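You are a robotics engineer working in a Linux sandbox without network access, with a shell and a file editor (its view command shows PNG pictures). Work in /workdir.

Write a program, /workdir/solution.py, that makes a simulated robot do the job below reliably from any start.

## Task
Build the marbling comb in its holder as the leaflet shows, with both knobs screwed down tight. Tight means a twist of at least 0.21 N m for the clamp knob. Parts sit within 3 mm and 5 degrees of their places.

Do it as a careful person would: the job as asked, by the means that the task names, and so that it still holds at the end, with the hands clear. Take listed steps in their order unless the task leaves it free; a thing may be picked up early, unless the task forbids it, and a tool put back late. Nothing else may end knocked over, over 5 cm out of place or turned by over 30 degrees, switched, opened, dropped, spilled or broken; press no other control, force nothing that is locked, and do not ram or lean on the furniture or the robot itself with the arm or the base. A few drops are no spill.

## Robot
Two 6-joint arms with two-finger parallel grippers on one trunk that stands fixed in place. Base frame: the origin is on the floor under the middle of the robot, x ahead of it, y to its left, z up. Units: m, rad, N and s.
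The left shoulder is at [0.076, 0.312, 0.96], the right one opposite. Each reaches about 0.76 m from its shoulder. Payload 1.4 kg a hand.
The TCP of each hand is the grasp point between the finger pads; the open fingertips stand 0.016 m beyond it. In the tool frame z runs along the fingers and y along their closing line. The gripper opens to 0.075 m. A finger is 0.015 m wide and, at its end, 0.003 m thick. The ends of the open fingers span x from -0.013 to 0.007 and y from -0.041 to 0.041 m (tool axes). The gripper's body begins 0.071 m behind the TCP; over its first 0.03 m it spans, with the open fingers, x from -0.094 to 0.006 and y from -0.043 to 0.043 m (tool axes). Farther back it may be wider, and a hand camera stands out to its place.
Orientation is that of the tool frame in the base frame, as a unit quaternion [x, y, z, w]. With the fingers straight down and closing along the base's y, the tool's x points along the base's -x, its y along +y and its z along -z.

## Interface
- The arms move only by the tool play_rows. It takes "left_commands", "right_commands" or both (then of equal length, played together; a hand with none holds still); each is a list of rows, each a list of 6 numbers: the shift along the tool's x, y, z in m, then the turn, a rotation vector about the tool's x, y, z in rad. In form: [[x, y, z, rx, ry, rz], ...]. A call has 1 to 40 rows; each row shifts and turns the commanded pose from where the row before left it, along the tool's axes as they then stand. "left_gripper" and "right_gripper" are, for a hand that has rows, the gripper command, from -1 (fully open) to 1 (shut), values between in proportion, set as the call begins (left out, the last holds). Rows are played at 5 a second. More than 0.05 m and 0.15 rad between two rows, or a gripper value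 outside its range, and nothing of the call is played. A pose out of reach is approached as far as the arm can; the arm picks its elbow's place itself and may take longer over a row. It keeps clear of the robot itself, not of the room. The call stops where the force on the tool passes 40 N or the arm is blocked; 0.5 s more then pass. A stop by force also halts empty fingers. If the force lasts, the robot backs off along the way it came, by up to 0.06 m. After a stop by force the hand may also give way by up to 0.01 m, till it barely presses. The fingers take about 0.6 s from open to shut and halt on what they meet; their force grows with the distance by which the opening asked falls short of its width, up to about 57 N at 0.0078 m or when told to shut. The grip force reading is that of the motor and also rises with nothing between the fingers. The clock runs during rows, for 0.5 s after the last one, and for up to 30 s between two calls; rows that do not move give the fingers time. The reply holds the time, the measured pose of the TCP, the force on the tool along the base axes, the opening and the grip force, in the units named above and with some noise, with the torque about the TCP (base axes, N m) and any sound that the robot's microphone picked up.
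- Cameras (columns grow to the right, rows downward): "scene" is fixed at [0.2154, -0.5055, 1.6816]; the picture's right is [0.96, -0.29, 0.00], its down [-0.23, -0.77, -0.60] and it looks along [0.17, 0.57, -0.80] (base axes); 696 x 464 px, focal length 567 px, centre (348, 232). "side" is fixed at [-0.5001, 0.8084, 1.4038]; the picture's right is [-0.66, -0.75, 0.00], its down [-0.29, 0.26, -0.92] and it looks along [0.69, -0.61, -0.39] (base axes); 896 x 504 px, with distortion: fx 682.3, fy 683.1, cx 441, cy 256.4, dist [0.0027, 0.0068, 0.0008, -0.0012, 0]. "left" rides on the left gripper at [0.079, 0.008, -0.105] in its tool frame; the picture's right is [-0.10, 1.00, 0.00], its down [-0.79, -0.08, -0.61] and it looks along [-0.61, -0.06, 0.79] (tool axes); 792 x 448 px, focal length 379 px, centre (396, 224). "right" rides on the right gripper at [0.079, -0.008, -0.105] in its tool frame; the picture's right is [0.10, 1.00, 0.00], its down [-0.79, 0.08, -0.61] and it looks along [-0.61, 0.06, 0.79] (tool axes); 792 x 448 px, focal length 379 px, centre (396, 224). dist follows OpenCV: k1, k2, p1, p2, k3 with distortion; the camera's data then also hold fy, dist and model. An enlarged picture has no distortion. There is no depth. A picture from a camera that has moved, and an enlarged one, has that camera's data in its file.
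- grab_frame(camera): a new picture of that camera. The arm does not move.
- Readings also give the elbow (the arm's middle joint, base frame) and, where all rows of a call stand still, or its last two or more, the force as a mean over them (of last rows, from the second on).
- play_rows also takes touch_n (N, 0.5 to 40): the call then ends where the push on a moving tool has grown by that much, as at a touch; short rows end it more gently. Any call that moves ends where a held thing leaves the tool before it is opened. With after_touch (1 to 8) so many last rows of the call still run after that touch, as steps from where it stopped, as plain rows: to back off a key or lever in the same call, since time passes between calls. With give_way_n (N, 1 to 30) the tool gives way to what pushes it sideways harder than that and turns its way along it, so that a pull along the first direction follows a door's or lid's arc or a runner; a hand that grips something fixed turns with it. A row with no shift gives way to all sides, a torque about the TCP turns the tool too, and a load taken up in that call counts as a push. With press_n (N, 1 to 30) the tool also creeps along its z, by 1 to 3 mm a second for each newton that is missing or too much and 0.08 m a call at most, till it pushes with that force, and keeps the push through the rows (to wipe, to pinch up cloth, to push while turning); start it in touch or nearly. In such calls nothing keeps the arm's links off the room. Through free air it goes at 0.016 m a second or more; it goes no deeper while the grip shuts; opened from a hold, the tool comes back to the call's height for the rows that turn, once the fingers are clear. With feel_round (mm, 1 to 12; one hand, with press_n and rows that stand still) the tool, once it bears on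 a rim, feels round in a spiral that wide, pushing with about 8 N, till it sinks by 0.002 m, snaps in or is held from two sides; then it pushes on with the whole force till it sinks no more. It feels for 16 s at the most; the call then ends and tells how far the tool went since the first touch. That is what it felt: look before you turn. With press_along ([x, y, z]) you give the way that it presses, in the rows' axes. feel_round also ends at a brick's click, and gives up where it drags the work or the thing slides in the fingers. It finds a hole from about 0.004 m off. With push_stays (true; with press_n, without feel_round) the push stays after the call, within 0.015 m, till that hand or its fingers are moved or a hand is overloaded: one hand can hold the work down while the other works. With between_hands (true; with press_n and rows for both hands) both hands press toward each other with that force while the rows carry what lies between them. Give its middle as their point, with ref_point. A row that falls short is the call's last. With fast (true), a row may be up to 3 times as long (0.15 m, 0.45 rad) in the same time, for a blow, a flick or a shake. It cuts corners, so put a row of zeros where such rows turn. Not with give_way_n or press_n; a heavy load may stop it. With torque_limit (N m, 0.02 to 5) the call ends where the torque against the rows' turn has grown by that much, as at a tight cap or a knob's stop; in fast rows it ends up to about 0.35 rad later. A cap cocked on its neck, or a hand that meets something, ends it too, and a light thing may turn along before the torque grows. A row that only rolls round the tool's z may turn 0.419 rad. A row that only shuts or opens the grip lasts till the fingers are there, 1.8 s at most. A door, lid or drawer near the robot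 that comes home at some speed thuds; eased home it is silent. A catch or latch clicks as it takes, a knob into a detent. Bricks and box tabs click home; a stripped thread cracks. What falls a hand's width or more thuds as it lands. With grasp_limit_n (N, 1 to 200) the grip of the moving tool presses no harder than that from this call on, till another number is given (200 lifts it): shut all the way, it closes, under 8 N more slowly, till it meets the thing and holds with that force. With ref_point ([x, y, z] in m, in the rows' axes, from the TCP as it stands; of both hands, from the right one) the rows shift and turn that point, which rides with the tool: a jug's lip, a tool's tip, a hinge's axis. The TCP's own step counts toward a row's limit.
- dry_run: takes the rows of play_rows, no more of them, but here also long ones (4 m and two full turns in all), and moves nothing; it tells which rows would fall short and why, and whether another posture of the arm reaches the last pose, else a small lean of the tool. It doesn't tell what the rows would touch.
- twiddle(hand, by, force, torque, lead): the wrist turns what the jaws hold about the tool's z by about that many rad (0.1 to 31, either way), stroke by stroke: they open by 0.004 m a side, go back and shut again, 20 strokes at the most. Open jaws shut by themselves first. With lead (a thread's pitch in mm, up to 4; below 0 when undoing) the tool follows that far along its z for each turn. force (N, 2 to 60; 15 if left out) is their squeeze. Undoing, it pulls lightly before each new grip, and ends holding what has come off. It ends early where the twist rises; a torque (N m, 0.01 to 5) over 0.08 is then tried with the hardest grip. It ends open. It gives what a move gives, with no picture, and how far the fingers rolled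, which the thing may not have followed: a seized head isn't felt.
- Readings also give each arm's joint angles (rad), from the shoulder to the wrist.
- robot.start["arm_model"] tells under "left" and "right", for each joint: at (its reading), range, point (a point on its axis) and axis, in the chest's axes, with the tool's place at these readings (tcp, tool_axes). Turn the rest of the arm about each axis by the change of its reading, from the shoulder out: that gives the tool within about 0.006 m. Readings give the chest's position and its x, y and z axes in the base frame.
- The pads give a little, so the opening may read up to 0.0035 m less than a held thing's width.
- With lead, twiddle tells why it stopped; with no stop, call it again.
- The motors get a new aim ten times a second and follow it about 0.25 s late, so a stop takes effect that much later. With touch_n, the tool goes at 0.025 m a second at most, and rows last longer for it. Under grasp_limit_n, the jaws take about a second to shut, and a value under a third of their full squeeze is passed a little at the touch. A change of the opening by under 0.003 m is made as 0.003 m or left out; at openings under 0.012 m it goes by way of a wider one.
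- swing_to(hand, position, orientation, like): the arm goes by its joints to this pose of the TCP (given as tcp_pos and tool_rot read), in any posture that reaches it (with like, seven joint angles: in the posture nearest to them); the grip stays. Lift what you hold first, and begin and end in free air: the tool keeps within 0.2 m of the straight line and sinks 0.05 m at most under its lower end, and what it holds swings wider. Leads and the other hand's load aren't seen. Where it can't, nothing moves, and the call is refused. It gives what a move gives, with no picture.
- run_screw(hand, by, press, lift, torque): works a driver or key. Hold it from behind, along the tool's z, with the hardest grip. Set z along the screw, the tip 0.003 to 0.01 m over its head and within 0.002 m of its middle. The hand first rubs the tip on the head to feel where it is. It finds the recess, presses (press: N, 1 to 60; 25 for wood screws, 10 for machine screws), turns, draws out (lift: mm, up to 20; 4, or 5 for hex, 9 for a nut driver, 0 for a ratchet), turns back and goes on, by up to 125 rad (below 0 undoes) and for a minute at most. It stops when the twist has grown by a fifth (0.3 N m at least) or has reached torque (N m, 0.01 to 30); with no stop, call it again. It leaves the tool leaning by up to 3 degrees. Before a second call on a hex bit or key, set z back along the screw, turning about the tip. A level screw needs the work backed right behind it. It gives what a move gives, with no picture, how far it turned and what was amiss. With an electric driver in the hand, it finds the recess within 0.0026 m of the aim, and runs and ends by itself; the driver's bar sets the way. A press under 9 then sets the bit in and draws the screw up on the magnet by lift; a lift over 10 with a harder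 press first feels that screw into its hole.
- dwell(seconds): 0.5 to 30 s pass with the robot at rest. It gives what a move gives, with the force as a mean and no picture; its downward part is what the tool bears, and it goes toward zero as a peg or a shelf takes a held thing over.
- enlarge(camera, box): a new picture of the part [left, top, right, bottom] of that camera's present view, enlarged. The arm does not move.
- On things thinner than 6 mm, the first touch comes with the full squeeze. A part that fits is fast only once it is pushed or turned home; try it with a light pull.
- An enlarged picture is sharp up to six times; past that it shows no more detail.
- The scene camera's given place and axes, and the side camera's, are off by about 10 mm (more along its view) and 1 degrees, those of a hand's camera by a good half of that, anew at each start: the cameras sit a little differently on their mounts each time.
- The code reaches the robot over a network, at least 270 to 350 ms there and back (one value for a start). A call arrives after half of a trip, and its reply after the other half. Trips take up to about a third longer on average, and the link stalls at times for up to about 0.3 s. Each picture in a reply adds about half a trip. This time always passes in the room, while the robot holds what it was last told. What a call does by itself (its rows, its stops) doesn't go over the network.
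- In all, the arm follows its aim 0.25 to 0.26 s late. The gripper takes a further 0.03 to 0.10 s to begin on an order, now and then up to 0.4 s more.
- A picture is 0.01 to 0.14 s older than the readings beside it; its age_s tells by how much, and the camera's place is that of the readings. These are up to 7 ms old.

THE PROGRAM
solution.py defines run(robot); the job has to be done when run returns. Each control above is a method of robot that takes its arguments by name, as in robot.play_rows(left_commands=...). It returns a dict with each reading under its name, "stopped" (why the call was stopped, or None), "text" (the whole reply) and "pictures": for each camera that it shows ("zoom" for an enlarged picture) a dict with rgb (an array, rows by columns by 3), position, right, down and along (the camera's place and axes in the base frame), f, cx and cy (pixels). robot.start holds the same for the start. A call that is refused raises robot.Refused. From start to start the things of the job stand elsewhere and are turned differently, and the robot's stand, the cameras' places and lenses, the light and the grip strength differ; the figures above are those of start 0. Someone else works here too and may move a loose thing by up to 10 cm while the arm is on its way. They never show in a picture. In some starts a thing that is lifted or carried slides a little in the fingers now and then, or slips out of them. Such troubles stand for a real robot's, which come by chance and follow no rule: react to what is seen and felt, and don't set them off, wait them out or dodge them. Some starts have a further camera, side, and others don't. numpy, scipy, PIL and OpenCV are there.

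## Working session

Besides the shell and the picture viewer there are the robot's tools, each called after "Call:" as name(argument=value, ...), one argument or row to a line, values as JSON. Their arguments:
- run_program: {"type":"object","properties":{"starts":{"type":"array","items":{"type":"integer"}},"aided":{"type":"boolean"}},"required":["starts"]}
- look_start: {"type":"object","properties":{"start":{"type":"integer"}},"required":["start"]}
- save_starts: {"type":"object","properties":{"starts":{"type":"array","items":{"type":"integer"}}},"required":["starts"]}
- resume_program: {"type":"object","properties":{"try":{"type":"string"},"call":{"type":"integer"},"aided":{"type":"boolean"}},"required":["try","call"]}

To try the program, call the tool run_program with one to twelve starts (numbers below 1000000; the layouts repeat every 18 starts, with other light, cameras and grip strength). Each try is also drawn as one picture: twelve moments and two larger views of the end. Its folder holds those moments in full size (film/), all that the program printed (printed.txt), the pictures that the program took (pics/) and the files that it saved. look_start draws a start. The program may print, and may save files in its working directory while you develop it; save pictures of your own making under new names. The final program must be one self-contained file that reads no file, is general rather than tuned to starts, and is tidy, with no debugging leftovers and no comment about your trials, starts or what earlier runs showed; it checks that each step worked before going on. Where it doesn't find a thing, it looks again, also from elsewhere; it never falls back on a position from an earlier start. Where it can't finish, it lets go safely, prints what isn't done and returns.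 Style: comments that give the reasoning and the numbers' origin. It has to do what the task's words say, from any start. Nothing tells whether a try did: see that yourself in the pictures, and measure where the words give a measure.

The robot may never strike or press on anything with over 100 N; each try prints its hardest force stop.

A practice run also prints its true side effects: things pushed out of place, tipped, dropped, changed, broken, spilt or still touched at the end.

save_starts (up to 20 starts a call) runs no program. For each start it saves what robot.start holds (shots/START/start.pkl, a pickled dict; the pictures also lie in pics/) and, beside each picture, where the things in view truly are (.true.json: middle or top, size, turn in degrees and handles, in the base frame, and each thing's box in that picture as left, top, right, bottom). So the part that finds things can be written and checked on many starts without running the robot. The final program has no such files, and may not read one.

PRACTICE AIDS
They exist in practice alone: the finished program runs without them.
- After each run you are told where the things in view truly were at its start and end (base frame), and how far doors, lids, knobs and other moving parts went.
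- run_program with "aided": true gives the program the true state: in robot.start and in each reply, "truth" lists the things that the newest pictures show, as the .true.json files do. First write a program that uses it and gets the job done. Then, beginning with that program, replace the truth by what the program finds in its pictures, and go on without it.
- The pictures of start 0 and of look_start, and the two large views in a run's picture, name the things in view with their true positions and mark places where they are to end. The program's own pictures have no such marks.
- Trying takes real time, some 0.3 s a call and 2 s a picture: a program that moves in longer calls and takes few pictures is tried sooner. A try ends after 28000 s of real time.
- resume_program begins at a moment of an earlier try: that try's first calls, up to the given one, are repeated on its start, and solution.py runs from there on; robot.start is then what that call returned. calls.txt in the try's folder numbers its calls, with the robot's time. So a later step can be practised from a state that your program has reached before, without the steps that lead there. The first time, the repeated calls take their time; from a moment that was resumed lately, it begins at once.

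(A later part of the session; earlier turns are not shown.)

```bash
cd /workdir; sed -n 250,266p src/60_building.py; cat src/30_arm.py
```

```text
        self.go(helper, self.viewpoint(helper, points, 0.0), 0.0, hold=2)
        bar = self.lower_over(arm, STUD_TOPS, over, 3 * MM, self.sight_strip)
        # The strip rides down on the lower finger, and the arm springs up by some 4 mm when rid of the clamp bar.
        arm.play([], arm.width + (24 if place.shape is CLAMP else 16) * MM, hold=4)
        arm.load = None
        arm.line(arm.aim @ Pose(-0.055 * UP), pace=0.3, hold=1)
        self.confirm(place, self.stud_views(helper), bar)
        self.fitted.append(place)
        self.park(helper)

    # ------------------------------------------------------------ knobs

    def bring_knobs_near(self):
        """Sets far knobs down within easy reach, while the clamp bar is still there to rake them."""
        for knob in [thing for thing in self.loose if thing.shape is KNOB]:
            onward = self.movable(knob)
            if norm((knob.pose.p - self.nearest(knob).base)[:2]) > 0.56 or (self.plan(knob, onward, 0) or [0])[0] < 0.5:

# ---------------------------------------------------------------- the arms
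# Link sizes and joint ranges are those of robot.start["arm_model"]. The six angles used here are:
# bearing, lean of the upper arm, bend of the elbow, bend of the wrist, side swing and roll.

UPPER_ARM, FOREARM, WRIST_LINK = 0.264, 0.25224, 0.074
WRIST_TO_TCP = np.array([0.044, 0, 0.1663])
JOINT_LOW = np.array([-2.0, -1.5, 0.46, -1.27, -1.48, -2.02])  # the elbow is kept off its stretched, singular end
JOINT_HIGH = np.array([2.0, 2.0, 2.3, 1.74, 1.48, 2.02])  # and from folding the hand into the arm's own base


def arm_base(side):
    return np.array([0.06, 0.3 * SIDE[side], 0.96])


def link_ends(side, q):
    """The elbow, the forearm's end and the wrist's middle at joint angles q."""
    leans = np.cumsum(q[..., 1:4], -1)
    out, up = (np.cumsum(trig(leans) * [UPPER_ARM, FOREARM, WRIST_LINK], -1) for trig in (np.sin, np.cos))
    return arm_base(side) + np.stack([(out + 0.02) * np.cos(q[..., :1]), (out + 0.02) * np.sin(q[..., :1]), up], -1)


def forward(side, q):
    """The tool's pose at joint angles q."""
    R = about(2, q[..., 0]) @ about(1, q[..., 1:4].sum(-1)) @ about(0, -q[..., 4]) @ about(2, q[..., 5])
    return Pose(link_ends(side, q)[..., 2, :] + R @ WRIST_TO_TCP, R)


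def inverse(side, pose):
    """The joint angles for a tool pose; out of reach the elbow's bend comes out negative."""
    wrist = pose.p - pose.R @ WRIST_TO_TCP - arm_base(side)
    R = about(2, -bearing(wrist)) @ pose.R
    last = np.arctan2(R[..., 0, 2], R[..., 2, 2]) % (2 * np.pi)
    out = norm(wrist[..., :2]) - 0.02 - WRIST_LINK * np.sin(last)
    up = wrist[..., 2] - WRIST_LINK * np.cos(last)
    cosine = (out ** 2 + up ** 2 - UPPER_ARM ** 2 - FOREARM ** 2) / (2 * UPPER_ARM * FOREARM)
    bend = np.arccos(np.clip(cosine, -1, 1))
    lean = np.arctan2(out, up) - np.arctan2(FOREARM * np.sin(bend), UPPER_ARM + FOREARM * np.cos(bend))
    return np.stack([bearing(wrist), lean, bend + np.minimum(1 - cosine, 0), last - lean - bend,
                     np.arcsin(np.clip(R[..., 1, 2], -1, 1)), np.arctan2(R[..., 1, 0], R[..., 1, 1])], -1)


def nominal_mount(side):
    """The hand camera in the tool frame, as the robot gives it."""
    s = SIDE[side]
    axes = np.array([[-0.0975 * s, 0.9952, 0], [-0.7872, -0.0772 * s, -0.6119], [-0.609, -0.0596 * s, 0.791]])
    return Pose([0.0792, 0.0078 * s, -0.1047], turn(turn_vector(axes.T)))


# A finger's outline as its own camera sees it, in mm, with y counted outward from the pad.
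FINGER_OUTLINE = np.array([(-41.5, 0.6, -31.4), (-6.2, -0.4, 13.8), (6.2, -0.2, 15.3), (8.0, 1.8, 13.6),
                           (8.3, 6.4, -13.5), (9.1, 21.2, -51.3)])
# Slices through a finger: z, far x, near x and thickness.
FINGER_SLICES = np.array([(15.5, -6, 5, 2), (12, -8, 8, 2.5), (4, -14, 8, 4), (-14, -28, 8.5, 6.5), (-34, -47, 9, 14),
                          (-50, -74, 9, 22), (-51, -94, 9, 23), (-68, -94, 9, 23)])
CAMERA_RADIUS, CAMERA_BEHIND = 21, 9  # mm: a ball round the camera, its middle this far behind the lens


def on_finger(points, finger, opening):
    return points * MM * [1, finger, 1] + [0, finger * opening / 2, 0]


def finger_cover(view, mount, opening):
    """The pixels that the hand's own fingers and their rail cover."""
    corners = [[(x, y, z) for x, y in ((far, 0), (near, 0), (near, thick))] for z, far, near, thick in FINGER_SLICES]
    corners.append([(-94, 0, -90), (9, 0, -90), (9, 30, -90)])
    pieces = [on_finger(np.array(a + b), s, opening) for s in (-1, 1) for a, b in zip(corners, corners[1:])]
    pieces.append(grid([8], (-60, 60), (-57, -90)) * MM)
    cover = np.zeros(view.covered.shape, np.uint8)
    for piece in pieces:
        pixels = view.project(view.pose @ mount.inv @ piece).clip(-9000, 9000)
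        cv2.fillConvexPoly(cover, cv2.convexHull(pixels.round().astype(np.int32)), 1)
    return cv2.dilate(cover, np.ones((5, 5), np.uint8)) > 0


def hand_distance(points, opening, camera):
    """No more than the distance of points (tool frame) from the hand, whose sizes are in mm here."""
    x, y, z = np.moveaxis(points / MM, -1, 0)
    y = np.abs(y)
    far, near, thick = (np.interp(-z, -FINGER_SLICES[:, 0], FINGER_SLICES[:, k]) for k in (1, 2, 3))
    out = y - opening / 2 / MM
    parts = [(0.8 * (far - x), x - near, -out, 0.92 * (out - thick), z - 15.5, -71 - z),  # the fingers
             (-94 - x, x - 9, -out, out - 23, z + 51, -71 - z),  # their carriages
             (-94 - x, x - 9, y - 45, z + 68, -101 - z),  # their drive
             (np.hypot(x + 44, y) - 35, z + 101, -260 - z),  # the wrist
             (-x, x - 80, y - 18, z + 100, -140 - z),  # the camera's bracket
             (norm(points - camera) / MM - CAMERA_RADIUS,)]
    return functools.reduce(np.minimum, (functools.reduce(np.maximum, part) for part in parts)) * MM


def hand_corners(openings):
    """For each opening, the points of the hand, camera aside, that can be its lowest."""
    slices = np.array([(x, s * y, z, s) for z, far, near, thick in FINGER_SLICES for x in (far, near) for y in (0, thick) for s in (-1, 1)])
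    corners = np.vstack([slices, grid((-94, 9), (-45, 45), (-68, -101), [0])])
    return corners[:, :3] * MM + np.multiply.outer(openings / 2, np.outer(corners[:, 3], [0, 1, 0]))


# A hand as the other hand has to reckon with it: fingers, drive, wrist and camera.
HAND = Shape("hand", [box((-45, 9), (-40, 40), (-35, 16)), box((-94, 9), (-48, 48), (-101, -35)),
                      Rod(39, (-260, -101), (-44, 0)), box((9, 108), (-32, 32), (-140, -85))])
HAND.skin = HAND.skin[::5]


class Arm:
    """One arm. Poses are true poses in the base frame: the joints' offsets are put in and taken out here."""

    def __init__(self, robot, side):
        self.robot, self.side, self.base = robot, side, arm_base(side)
        self.offsets, self.mount, self.white = np.zeros(6), nominal_mount(side), None
        self.load, self.width = None, 0.0  # the thing held, in the tool frame, and the opening that it gave
        self.lens = robot.start["pictures"][side]
        self.take(robot.start)
        self.aim, self.rests = self.read, 0  # the pose last commanded, as the motors would read it
        # The place given with a picture is about a millimetre off the motors' readings, by a steady shift.
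        self.picture_shift = (View(self.lens).pose @ nominal_mount(side).inv).p - self.read.p

    def take(self, reply):
        self.reply = reply
        self.read = Pose(reply[self.side + "_tcp_pos"], Rotation.from_quat(reply[self.side + "_tool_rot"]).as_matrix())
        self.opening = reply[self.side + "_opening"]
        self.force = np.array(reply.get(self.side + "_mean force", reply[self.side + "_ft_force"]))
        self.torque = np.array(reply[self.side + "_torque"])

    @property
    def pose(self):
        return forward(self.side, inverse(self.side, self.read) + self.offsets)

    def held(self, pose=None):
        """The thing in the hand, where it is now or would be with the tool at a pose."""
        return self.load.at((pose or self.pose) @ self.load.pose)

    def check_load(self):
        if self.load and self.opening < max(self.width - 4 * MM, self.width / 2):
            name, self.load = self.load.shape.name, None
            raise Trouble(f"a {name} has slipped out of the fingers")

    def joints(self, pose):
        return inverse(self.side, pose) - self.offsets

    def leeway(self, pose):
        """How far, in rad, the nearest joint stays from its limit at a pose (negative: out of reach)."""
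        q = self.joints(pose)
        return np.minimum(q - JOINT_LOW, JOINT_HIGH - q).min(-1)

    def play(self, aims, opening=None, hold=0, **options):
        """Plays one row for each aim; returns why it stopped early, if it did."""
        if _ONLINE[0] and self.reply["clock"] > LIMIT[0]: raise TimeoutError  # DEV
        aims = list(aims)
        aims += [aims[-1] if aims else self.aim] * hold
        if opening is not None:
            options[self.side + "_gripper"] = float(np.clip(1 - opening / 0.0375, -1, 1))
        for first in range(0, len(aims), 40):
            rows, before = [], self.aim
            for aim in aims[first:first + 40]:
                step, self.aim = self.aim.inv @ aim, aim
                rows.append(np.r_[step.p, turn_vector(step.R)].tolist())
            try:
                self.take(self.robot.play_rows(**{self.side + "_commands": rows}, **options))
            except self.robot.Refused as refusal:
                self.aim = before
                raise Trouble(f"the robot refuses a move: {refusal}") from refusal
            lag = self.aim.minus(self.read)
            note("play", self.side, self.reply["clock"], len(rows), self.pose.p, (lag[:3] / MM).round(1), (lag[3:] / DEG).round(1), self.force, self.torque, self.opening, self.reply[self.side + "_grip_force"], self.reply["stopped"] or "", *[l for l in self.reply["text"].splitlines() if "sound" in l.lower() or "hear" in l.lower()])  # DEV
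            if self.reply["stopped"] or norm(lag[:3]) > 0.02:
                note("STOP", self.reply["text"][:600])  # DEV
                if not self.reply["stopped"] and norm(self.force) > 8:  # the aim still holds and makes the arm press
                    self.line(self.read)
                    return "it has met something"
                self.aim, self.rests = self.read, 0  # the robot has dropped its old aim
                return self.reply["stopped"] or "fell short"
        return None

    def find_aim(self):
        """After a stop the aim is only roughly known. At rest in free air it lies at the tool, give or take 2 mm."""
        if norm(self.force) < 8:
            self.rests += 1
            change = self.read.minus(self.aim) / min(self.rests, 5)
            self.aim = self.aim.turned(change[3:], self.aim.p) + change[:3]

    def swing(self, *poses, pace=1.0, **options):
        """Goes through poses on straight lines in joint space, which stay within the joints' ranges."""
        q, aims = inverse(self.side, self.aim), []
        for pose in poses:
            goal = self.joints(pose)
            fine = forward(self.side, np.linspace(q, goal, 21))
            steps = np.abs(fine[1:].minus(fine[:-1]))
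            rows = 20 * max(norm(steps[:, :3]).max() / 0.046, norm(steps[:, 3:]).max() / 0.14) / pace
            aims += list(forward(self.side, np.linspace(q, goal, int(rows) + 2)[1:]))
            q = goal
        return self.play(aims, **options)

    def command(self, pose):
        """What the motors read when the tool is truly at a pose."""
        return forward(self.side, self.joints(pose))

    def line(self, aim, pace=1.0, **options):
        """Moves the aim on a straight line."""
        start, change = self.aim, aim.minus(self.aim)
        rows = int(max(norm(change[:3]) / 0.046, norm(change[3:]) / 0.14) / pace) + 1
        steps = np.linspace(0, 1, rows + 1)[1:, None] * change
        return self.play(start.turned(steps[:, 3:], start.p) + steps[:, :3], **options)

    def shift(self, change, **options):
        """Moves the tool by a vector, keeping the strain with which the soft joints now follow their aim."""
        return self.line(self.aim_for(self.pose + change), **options)

    def rise(self, height, **options):
        """Lifts the tool by a height, or as far as the arm reaches."""
        for step in np.linspace(height, 0, 5, endpoint=False):
            if self.leeway(self.pose + step * UP) > min(0, self.leeway(self.pose)) - 0.1:
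                return self.shift(step * UP, **options)
        return None

    def aim_for(self, pose):
        """The aim that takes the tool to a pose if each joint trails its aim as it does now."""
        trail = inverse(self.side, self.aim) - inverse(self.side, self.read)
        return forward(self.side, self.joints(pose) + trail)

    def settle(self, goal, point=(0, 0, 0), within=(0.6 * MM, 1.2 * MM), tries=6, **options):
        """Corrects the aim till a point of the tool is where the goal pose has it, `within` (level, in height)."""
        for attempt in range(tries + 1):
            error = self.pose @ point - goal @ point
            note("settle", (error / MM).round(1), (self.pose.minus(goal)[3:] / DEG).round(1))  # DEV
            if norm(error[:2]) < within[0] and abs(error[2]) < within[1]:
                return True
            aim = self.aim_for(goal)
            blocked = norm(self.force) > 12 or (norm(aim.p - self.read.p) > 14 * MM and attempt > 0)  # beyond the joints' friction
            if attempt == tries or blocked or self.line(aim, hold=2, **options):
                return False

    def foresee(self, opening=None):
        """A view that only tells where points would show in a picture taken now."""
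        view = View(self.lens, self.pose @ self.mount, self.white)
        view.covered = finger_cover(view, self.mount, self.opening if opening is None else opening)
        return view

    def look(self, at=None, width=None):
        """A picture from the hand's camera; enlarged to `width` metres round the point `at`, if given."""
        if at is None:
            picture = self.robot.grab_frame(camera=self.side)["pictures"][self.side]
        else:
            whole = self.foresee()
            half = np.array([1, 0.565]) * np.clip(whole.f * width / 2 / norm(at - whole.pose.p), 66, 390)
            middle = np.clip(whole.project(at), half, whole.size - half)
            box_ = np.r_[middle - half, middle + half].tolist()
            picture = self.robot.enlarge(camera=self.side, box=box_)["pictures"]["zoom"]
        view = View(picture, white=None if at is None else self.white)
        read = view.pose @ nominal_mount(self.side).inv + -self.picture_shift
        note("look", self.side, (read.minus(self.read)[:3] / MM).round(2), (read.minus(self.read)[3:] / DEG).round(2))  # DEV
        self.read = read  # the arm creeps on for a second after a move, and this reading is the newer one
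        view.side, view.angles, view.opening = self.side, inverse(self.side, read), self.opening
        self.place(view)
        keep_view(view, self.mount)  # DEV
        return view

    def place(self, view):
        """Gives a view its camera's pose by the present calibration."""
        view.pose = forward(self.side, view.angles + self.offsets) @ self.mount
        view.covered = finger_cover(view, self.mount, view.opening)

    def find_mount(self, views):
        """Finds where the camera truly sits from the open fingers' outline, dark against what lies behind."""
        wires = [Wire(on_finger(FINGER_OUTLINE, s, self.opening)[::s], 1.5 * MM) for s in (-1, 1)]
        fingers = Thing(Shape("fingers", wires), Pose())
        for view in views:
            view.pose, view.covered = nominal_mount(self.side), np.zeros_like(view.covered)
        points, tangents = (v[::3] for v in outline(views[0], fingers))
        along = unit(views[0].project(points + 1e-4 * tangents) - views[0].project(points))
        outward = 3 * np.c_[along[:, 1], -along[:, 0]]

        def contrast(shifts):
            pixels = views[0].project(points + shifts[:, None])
            steps = [view.brightness(pixels + outward) - view.brightness(pixels - outward) for view in views]
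            return np.clip(steps, -0.3, 0.3).mean((0, 2))

        shift, _ = anneal(contrast, [15 * MM] * 3, 1000)
        fit = track(views, fingers.at(Pose(shift)), [5 * MM] * 3 + [0.2 * DEG] * 3, (4, 3, 2))
        if fit.share > 0.85:
            self.mount = fit.pose.inv @ nominal_mount(self.side)
        for view in views:
            self.place(view)
        note("mount", self.side, fit.share, (self.mount.minus(nominal_mount(self.side)) / [MM, MM, MM, DEG, DEG, DEG]).round(2))  # DEV
        return fit.share > 0.85


class Calibration:
    """The holder's pose and both arms' offsets, fitted to all pictures of the holder so far.

    The motors' readings are degrees off, but by offsets that stay put: with them the tool is known to
    under a millimetre. The unknowns are the holder (x, y, z, yaw) and, for each arm, six joint offsets
    and a small shift of the camera and turn round the TCP, of which the fingers' outline tells little.
    """

    USUAL = np.r_[0.6, 0, 0.811, 0, np.zeros(24)]
    SPREAD = np.r_[0.045, 0.045, 0.004, 0.04, np.tile([0.03, 0.012, 0.012, 0.05, 0.04, 0.04] + [0.0002] * 3 + [0.005] * 3, 2)]
    NOISE = np.diag([0.6 * MM] * 3 + [0.12 * DEG] * 3) ** 2  # what the joints' play leaves unexplained

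    def __init__(self, arms):
        self.arms, self.x, self.covariance = arms, self.USUAL.copy(), np.diag(self.SPREAD ** 2)
        self.mounts, self.sightings = {}, {side: [] for side in arms}
        self.holder = level(self.x[:3])

    def unknowns(self, side, x):
        own = x[4:16] if side == "left" else x[16:]
        return own[:6], self.mounts[side].turned(own[9:], np.zeros(3)) + own[6:9]

    def add(self, view, fit):
        """Takes in one sighting of the holder, tracked round the camera's place."""
        whiten = np.linalg.cholesky(np.linalg.inv(4 * np.linalg.inv(fit.information) + self.NOISE)).T
        camera, sightings = fit.pose.inv @ view.pose, self.sightings[view.side]
        sightings.append((view.angles, camera.p, camera.R, whiten))
        del sightings[8:-30]  # the first, widely spread ones and the latest
        stacks = {side: [np.array(v) for v in zip(*seen)] for side, seen in self.sightings.items() if seen}

        def residuals(x):
            parts = [(x - self.USUAL) / self.SPREAD]
            for side, (angles, p, R, whiten) in stacks.items():
                offsets, mount = self.unknowns(side, x)
                error = (level(x[:3], x[3]) @ Pose(p, R)).minus(forward(side, angles + offsets) @ mount)
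                parts.append((whiten @ error[..., None]).ravel())
            return np.concatenate(parts)

        self.x, self.covariance = gauss_newton(residuals, self.x, 4 if len(sightings) < 6 else 1)
        self.holder = level(self.x[:3], self.x[3])
        for side in stacks:
            self.arms[side].offsets, self.arms[side].mount = self.unknowns(side, self.x)

    def doubt(self, view):
        """A root of the covariance with which the holder's pose round this view's camera is foreseen."""
        self.mounts.setdefault(view.side, self.arms[view.side].mount)

        def camera(x):
            offsets, mount = self.unknowns(view.side, x)
            seen = self.holder @ level(x[:3], x[3]).inv @ forward(view.side, view.angles + offsets) @ mount
            return seen.minus(view.pose)

        J = jacobian(camera, self.x)
        return np.linalg.cholesky(J @ self.covariance @ J.T + 4 * self.NOISE)

    def sight(self, view, tries=4):
        """Finds the empty holder in a view from an arm that is not yet well known, and learns from it."""
        for _ in range(tries):
            if self.sightings[view.side] and len(outline(view, Thing(HOLDER, self.holder))[0]) < 250:
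                break
            fit = locate([view], Thing(HOLDER, self.holder), self.doubt(view), pivot=view.pose.p, tries=0)
            note("sight", view.side, 0, round(fit.share, 2), fit.count)  # DEV
            if fit.share > 0.86 and fit.count > 250:
                self.add(view, fit)
                return True
        return False
```

```bash
cd /workdir; for s in 59 58; do echo == $s; grep -E "^(stroke|twist|over|ROOM|knob|seated knob)" runs/021_start$s/log.txt | awk '{ if ($1!="stroke" || $2>=18) print }' | cut -c1-110 | tail -n 75; done
```

```text
== 59
ROOM right 55 -53 86
knob 0.89 237 [ 0.4 -2.   6.2] 10.1
knob 0.96 150 [ 1.1 -0.5  4.2] -8.1
knob 0.94 147 [-0.3 -0.3  1.9] -8.3
twist 12.2 0.9 29.0 [ 2.49  0.06 -1.66] [-0.01  0.02  0.08]
twist 13.4 1.3 29.0 [ 2.65 -0.41 -1.18] [0.03 0.03 0.21]
twist 15.0 1.2 29.0 [ 2.59 -0.15 -1.49] [ 0.04 -0.02  0.19]
twist 16.1 1.6 29.0 [ 2.55 -0.48 -1.44] [0.09 0.01 0.23]
twist 17.5 1.7 29.0 [ 2.63 -0.11 -1.77] [0.06 0.01 0.22]
twist 19.1 1.6 29.0 [ 1.58 -0.33 -1.43] [-0.01  0.    0.27]
twist 20.7 1.4 29.0 [ 2.37 -0.15 -1.41] [ 0.01 -0.04  0.25]
twist 22.2 1.5 29.0 [ 1.47 -0.09 -1.74] [ 0.02 -0.07  0.32]
twist 23.4 1.7 29.0 [ 2.54 -0.26 -2.23] [ 0.07 -0.02  0.25]
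twist 25.1 1.5 29.0 [ 2.3  -0.45 -1.65] [ 0.1  -0.03  0.28]
twist 26.2 1.9 29.0 [ 2.   -0.3  -1.76] [ 0.1  -0.02  0.23]
twist 27.4 2.3 29.0 [ 2.02 -0.83 -1.08] [ 0.09 -0.01  0.47]
seated knob 0.95 200 0 [-0.3 -0.8 -0.3  0.  -0.2 10.6]
seated knob 0.27 63 0 [ 0.2  0.1 -0.7  1.3  0.4 20.1]
ROOM left 55 -90 47
knob 0.88 210 [0.  0.3 6.9] -20.6
knob 0.93 144 [-0.1 -0.1  4.7] 1.0
knob 0.93 144 [-0.5 -0.1  2.5] 0.5
twist 4.3 0.7 29.0 [ 2.43 -2.07 -1.25] [ 0.17 -0.03  0.14]
twist 5.8 0.7 29.0 [ 1.9  -1.94 -0.33] [0.08 0.   0.19]
twist 7.4 0.6 29.0 [ 2.66 -2.35 -1.26] [0.21 0.01 0.19]
twist 8.5 1.0 29.0 [ 2.36 -2.19 -1.24] [ 0.1  -0.03  0.21]
twist 10.0 1.0 29.0 [ 1.97 -2.11 -1.35] [ 0.13 -0.04  0.22]
== 58
twist 86.2 2.0 29.0 [-1.36 -1.55 -2.  ] [ 0.06 -0.09  0.14]
twist 87.6 2.1 29.0 [-1.6  -1.46 -1.8 ] [ 0.04 -0.05  0.18]
twist 89.2 2.0 29.0 [-0.29 -1.02 -0.7 ] [ 0.06 -0.01  0.17]
twist 90.6 2.1 29.0 [-2.1  -1.15 -0.19] [ 0.12 -0.05  0.21]
twist 92.1 2.1 29.0 [-0.32 -1.71 -1.67] [ 0.08 -0.04  0.22]
twist 93.6 2.1 29.0 [-2.03 -1.53 -0.7 ] [ 0.13 -0.07  0.19]
twist 94.7 2.5 29.0 [-0.14 -0.55 -2.06] [-0.01 -0.08  0.18]
twist 96.5 2.2 29.0 [-1.69 -1.41 -1.92] [ 0.09 -0.04  0.19]
twist 98.0 2.2 29.0 [-1.71 -2.19 -1.86] [ 0.06 -0.07  0.21]
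twist 99.6 2.1 29.0 [-1.71 -1.63 -1.73] [ 0.07 -0.06  0.21]
twist 101.0 2.2 29.0 [-0.52 -2.   -1.11] [ 0.18 -0.05  0.29]
twist 102.7 1.9 29.0 [-1.72 -2.12 -1.65] [ 0.12 -0.1   0.25]
twist 103.8 2.4 29.0 [-2.29 -1.66 -1.2 ] [ 0.09 -0.02  0.23]
twist 105.2 2.5 29.0 [-0.6  -1.86 -1.77] [ 0.05 -0.06  0.27]
twist 106.9 2.3 29.0 [-0.51 -1.23  0.4 ] [ 0.08 -0.02  0.25]
twist 108.6 2.1 29.0 [-1.   -1.99 -2.02] [ 0.03 -0.03  0.25]
twist 109.6 2.6 29.0 [-0.64 -1.43 -2.22] [-0.14 -0.07  0.28]
twist 111.4 2.3 29.0 [ 0.04 -0.71 -0.37] [-0.01 -0.06  0.29]
twist 112.8 2.4 29.0 [ 1.19 -0.48 -1.21] [-0.07 -0.04  0.27]
twist 113.8 2.8 29.0 [-0.79 -1.26 -0.02] [-0.14 -0.07  0.33]
twist 115.6 2.6 29.0 [-0.81 -1.89 -0.5 ] [-0.12 -0.09  0.32]
twist 117.2 2.5 29.0 [-0.3  -0.96 -0.02] [-0.12 -0.06  0.28]
twist 118.8 2.4 29.0 [-1.01 -2.18 -0.12] [-0.03 -0.07  0.33]
twist 120.0 2.6 29.0 [-0.86 -1.81  0.17] [-0.16 -0.04  0.33]
twist 121.7 2.5 29.0 [-0.68 -1.94 -0.24] [-0.14 -0.06  0.36]
twist 123.0 2.7 29.0 [-1.14 -1.64  0.26] [-0.18 -0.06  0.34]
twist 124.6 2.6 29.0 [-0.58 -1.45 -0.08] [0.05 0.   0.26]
twist 126.2 2.5 29.0 [-1.41 -2.01  0.21] [-0.1  -0.09  0.41]
twist 127.6 2.6 29.0 [-0.95 -1.22 -0.01] [-0.12 -0.01  0.4 ]
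twist 129.3 2.4 29.0 [-0.19 -1.29 -0.22] [-0.08 -0.02  0.4 ]
twist 130.8 2.4 29.0 [-1.95 -2.06 -0.21] [-0.14 -0.06  0.42]
twist 132.0 2.7 29.0 [-0.77 -1.56 -0.24] [-0.1  -0.01  0.4 ]
twist 133.8 2.4 29.0 [-0.43 -1.35  0.42] [-0.11 -0.02  0.37]
knob 0.97 203 [-1.1  0.5 -0.9] -8.8
stroke 18 134.1 1.1 31.2 [-1.71 -1.1   0.47] [ 0.01 -0.01  0.22] None
twist 134.5 1.2 30.8 [-1.79 -2.31  0.29] [ 0.09 -0.06  0.36]
stroke 19 83.2 52.5 30.8 [-0.9  0.   1. ] [ 0.1  -0.02  0.16] stopped in row 13 (right hand): the held thing l
twist 83.4 1.3 30.4 [-1.54 -1.   -1.85] [ 0.09 -0.08  0.32]
twist 83.4 2.7 30.6 [ 0.46 -1.39 -1.17] [ 0.08 -0.06  0.43]
twist 84.8 2.9 30.6 [-1.07 -1.85 -1.98] [ 0.07 -0.02  0.5 ]
seated knob 0.96 221 0 [-0.6  0.1 -0.4 -0.  -0.2  5.9]
ROOM left 45 -75 24
knob 0.88 230 [-0.3 -0.3  7. ] -19.5
knob 0.87 206 [-2.2 -1.2  5.5] 15.5
knob 0.95 227 [-2.4 -2.   4.2] 16.0
knob 0.94 223 [-2.6 -1.7  2.4] 15.7
stroke 18 89.8 0.2 29.3 [-1.33 -1.65  0.07] [0.07 0.   0.05] None
stroke 19 90.2 0.0 29.3 [-1.26 -1.97 -0.14] [-0.05 -0.06  0.01] None
stroke 20 89.9 0.2 29.3 [-1.11 -1.55  0.13] [0.01 0.05 0.04] None
stroke 21 90.2 -0.0 29.3 [-2.74 -1.12  0.09] [-0.01 -0.06  0.03] None
stroke 22 89.9 0.0 29.3 [-2.68 -1.51 -0.04] [ 0.01 -0.03  0.01] None
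knob 0.89 212 [-2.4 -2.1  1.1] 15.7
stroke 23 89.9 0.1 29.3 [-1.67 -0.85  0.21] [-0.07  0.07  0.02] None
stroke 24 49.4 40.7 29.5 [0.1 0.7 2.1] [ 0.    0.   -0.07] stopped in row 9 (left hand): the torque grew by th
twist 49.7 1.1 29.0 [ 0.8  -2.22 -0.12] [ 0.08 -0.11  0.11]
twist 51.3 1.0 29.0 [ 0.03 -2.09 -2.31] [-0.07 -0.12  0.07]
twist 52.7 1.1 29.0 [-0.55 -1.75 -0.65] [ 0.1  -0.1   0.08]
twist 54.1 1.2 29.0 [-0.21 -1.11 -0.23] [ 0.   -0.08  0.12]
twist 55.6 1.2 29.0 [ 0.23 -1.8  -0.99] [-0.04 -0.09  0.11]
twist 56.9 1.4 29.0 [-1.39 -1.02 -0.1 ] [ 0.08 -0.09  0.13]
twist 58.3 1.5 29.0 [-0.64 -1.38 -0.45] [-0.07 -0.14  0.14]
twist 59.9 1.4 29.0 [-1.3  -1.77 -0.83] [ 0.   -0.1   0.19]
twist 61.1 1.7 29.0 [-0.92 -1.34 -0.53] [-0.04 -0.08  0.19]
twist 62.7 1.6 29.0 [-1.18 -1.43 -0.22] [ 0.01 -0.06  0.17]
twist 64.4 1.4 29.0 [-0.55 -2.33 -0.52] [-0.08 -0.08  0.2 ]
twist 65.3 2.0 29.0 [-1.32 -1.45 -0.61] [-0.12 -0.08  0.18]
twist 66.8 2.0 29.0 [ 0.8  -1.97 -0.26] [-0.07 -0.04  0.2 ]
twist 68.5 1.8 29.0 [-0.09 -2.8  -0.39] [ 0.03 -0.04  0.27]
twist 69.7 2.1 29.0 [-1.05 -1.82 -0.48] [-0.13 -0.11  0.22]
twist 71.4 1.9 29.0 [-0.9  -2.12 -1.22] [-0.15 -0.12  0.28]
twist 73.0 1.8 29.0 [-1.65 -1.99 -1.01] [-0.09 -0.11  0.27]
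twist 74.2 2.1 29.0 [-1.28 -1.82 -0.43] [-0.04 -0.05  0.29]
twist 75.5 2.3 29.0 [ 0.24 -2.47 -0.27] [-0.08 -0.07  0.33]
twist 77.0 2.3 29.0 [-0.95 -1.86 -0.62] [-0.08 -0.05  0.35]
twist 78.8 2.0 29.0 [ 0.79 -2.38  0.25] [-0.09 -0.04  0.33]
```

```bash
cd /workdir; cat dev/dry.py; cat dev/ed.py; cat dev/o1.txt dev/o2.txt
```

```text
"""whole job on a kinematic stand-in, with beliefs taken as true"""
from sv import *
import sol,traceback,os
def dry(L,first=0,last=99,verbose=False,hook=None):
    b,V=work(L); out=[]; st=dict(clock=0,calls=0,strokes=0,worst=(1,''),lee=(1,''),ctx='',looks=0)
    class Rob:
        class Refused(Exception): pass
        def play_rows(s,**k):
            h=[h for h in SIDE if h+'_commands' in k][0]; a=b.arms[h]; rows=np.array(k[h+'_commands']); r=dict(a.reply)
            assert len(rows)<=40 and norm(rows[:,:3]).max()<=.05 and norm(rows[:,3:]).max()<=.15,rows
            T=a.read; P=[]
            for row in rows: T=T@Pose(row[:3],turn(row[3:])); P.append(T)
            P=Pose([p.p for p in P],[p.R for p in P]); q=inverse(h,P); true=forward(h,q+a.offsets)
            if h+'_gripper' in k: r[h+'_opening']=(1-k[h+'_gripper'])*.0375
            who=[f.name for f in traceback.extract_stack() if f.name not in('play','line','swing','shift','play_rows')][-2:]
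            lee=a.leeway(true).min(); st['lee']=min(st['lee'],(round(float(lee),2),who,st['ctx']))
            if 'grasp' not in who:
                gap=b.clearance(a,true,max(r[h+'_opening'],a.width if a.load else 0)).min(); st['worst']=min(st['worst'],(round(float(gap),4),who,st['ctx']))
                if gap<0.001 and verbose: print('GAP',round(gap/MM,1),who,st['ctx'])
            r[h+'_tcp_pos']=T.p; r[h+'_tool_rot']=Rotation.from_matrix(T.R.copy()).as_quat(); r['stopped']=None; r['text']=''
            st['clock']+=.2*len(rows)+.9; st['calls']+=1; r['clock']=st['clock']
            if 'torque_limit' in k:
                st['strokes']+=1
                if st['strokes']%3==0: r['stopped']='torque'; T=P[0]; r[h+'_tcp_pos']=T.p; r[h+'_tool_rot']=Rotation.from_matrix(T.R.copy()).as_quat()
            r[h+'_torque']=[0,0,1.0 if 'tighten' in who and st['strokes'] and st['strokes']%3==0 and len(rows)==4 else 0]
            return r
    for a in b.arms.values():
        a.robot=Rob(); a.read=a.aim=a.command(spot(a.side,0.28,0.43,0.98,10,12)); a.opening=0.0
        a.reply=dict(a.reply,**{a.side+'_opening':0.0})
    def look(a,at=None,width=None): st['clock']+=.6; st['looks']+=1; v=a.foresee(); v.number=0; return v
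    def grasp(s,arm,shape,width,squeeze): arm.play([],width-.5*MM,hold=3); arm.width=arm.opening
    def inspect(s,arm,thing,near=None,opening=0.0,strayed=0.0):
        if strayed:
            for _ in range(50):
                thing.pose=Pose(st['end']+RANDOM.normal(size=3)*[1,1,0]*(.004 if thing.shape is KNOB else .012)*(_<49),about(2,RANDOM.uniform(-1,1))@thing.pose.R)
                if min(o.distance(thing.pose@thing.shape.skin).min() for o in s.things([thing]))>0: break
        real(s,arm,thing,near,opening,strayed)
    def stroke(s,*a,**k):
        r=realstroke(s,*a,**k)
        if r: st['end']=r.end
        return r
    def note(*a):
        if a[0]=='STEP': st['ctx']=f'{a[1]}'
        if verbose and a[0] in('viewpoint','PLAN','STROKE','ROOM','STEP','TROUBLE','face','meeting','toil'): print(*a)
        if a[0]=='PLAN' and (a[3]<.5 or a[-1] is not None): out.append(f'{st["ctx"]}:{a[1][:5]}{a[2][0]}{a[3]}'+('>' if a[-1] is not None else ''))
        if a[0]=='STROKE': out.append(f'~{a[1][0]}{a[2]}')
        if a[0]=='ROOM': out.append(f'T{a[2]}:{a[4]-a[3]}')
        if a[0]=='TROUBLE':
            out.append(f'!!{st["ctx"]} {a[1]} '+'/'.join(f.name for f in traceback.extract_tb(a[1].__traceback__)[1:])); st['b']=b
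            if os.environ.get('STOP'): pickle.dump(dict(arms={h:(x.read,x.aim,x.opening,x.load and (x.load.shape.name,x.load.pose),x.width) for h,x in b.arms.items()},loose=[(t.shape.name,t.pose) for t in b.loose],fitted=[(t.shape.name,t.pose) for t in b.fitted],at_work=[x.side for x in b.at_work]),open(f'/workdir/v/stop{L}.pkl','wb')); raise SystemError
    real,realstroke=Handler.inspect,Fetcher.stroke
    sol.note=note; sol.keep=lambda *a:0; sol.checkpoint=lambda *a:0; Arm.look=look; Builder.grasp=grasp; Builder.inspect=inspect; Builder.stroke=stroke
    sol.locate=lambda views,thing,*a,**k:Fit(thing.pose,1.,100,1.,None); sol.colour_match=lambda v,p,*a,**k:np.ones(p.p.shape[:-1]) if p.p.ndim>1 else 1.0; sol.anneal=lambda f,s,*a,**k:(np.zeros(len(s)),0)
    b.survey=lambda:0; b.find_things=lambda v:0; sol.FIRST[0]=first
    places=list(PLACES0)
    for shape,at in places[:first]:
        b.loose.remove(b.find(shape)); b.fitted.append(Thing(shape,b.holder.pose@Pose(np.array(at)*MM)))
    sol.PLACES=places[:last]; t0=time.time()
    if hook: hook(b,st)
    try: left=b.build(); b.withdraw()
    except SystemError: left='stopped'
    except Exception: left=traceback.format_exc()[-700:]
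    print(L,left or 'ok',f'{st["clock"]:.0f}s {st["calls"]}c {st["looks"]}v cpu{time.time()-t0:.0f}',' '.join(out),'GAP',st['worst'],'LEE',st['lee'],flush=True)
    return b
PLACES0=list(PLACES)
if __name__=='__main__':
    import os
    sol.print=lambda *a:0
    for L in map(int,sys.argv[1:]): dry(L,int(os.environ.get('F',0)),int(os.environ.get('T',99)),bool(os.environ.get('VV')))

def reload(L):
    b,V=work(L); d=pickle.load(open(f'/workdir/v/stop{L}.pkl','rb')); S={x.name:x for x in vars(sol).values() if isinstance(x,Shape)}; T=lambda t:t and Thing(S[t[0]],t[1])
    for h,(r,aim,o,l,w) in d['arms'].items(): a=b.arms[h]; a.read,a.aim,a.opening,a.load,a.width=r,aim,o,T(l),w
    b.loose=list(map(T,d['loose'])); b.fitted=list(map(T,d['fitted'])); b.at_work={b.arms[h] for h in d['at_work']}
    return b
def sub(f,a,b,n=1):
    f='/workdir/src/'+f; s=open(f).read(); assert s.count(a)>=1,(f,a); open(f,'w').write(s.replace(a,b) if n==0 else s.replace(a,b,n))
def between(f,a,b,new):
    f='/workdir/src/'+f; s=open(f).read(); i=s.index(a); j=s.index(b,i) if b else len(s); open(f,'w').write(s[:i]+new+s[j:])
0 ok 421s 147c 50v cpu55 14:clampl0.32 ~l0.034 16:clampr0.33 T45:137 T50:136 GAP (-0.0077, ['fetch_strip', 'hand_over'], '16') LEE (-0.04, ['empty_hands', 'rise'], '18')
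1 ok 413s 166c 54v cpu44 14:guidel0.71> ~l0.116 16:clampl0.36 T55:93 T45:96 GAP (-0.0073, ['fetch_strip', 'hand_over'], '16') LEE (0.0, ['park', 'go'], '15')
9 ok 510s 201c 60v cpu60 ~l0.12 14:guidel0.49> 15:clampr0.28 ~r0.057 16:clampr0.37 T60:93 T45:93 GAP (-0.0033, ['fetch_strip', 'hand_over'], '15') LEE (0.06, ['empty_hands', 'rise'], '18')
10 ok 458s 190c 58v cpu55 13:guider0.65> 14:guidel0.67> ~r0.117 16:clampl0.3 T65:93 T75:93 GAP (-0.0069, ['fetch_strip', 'hand_over'], '16') LEE (0.12, ['rake', 'go'], '15')
```

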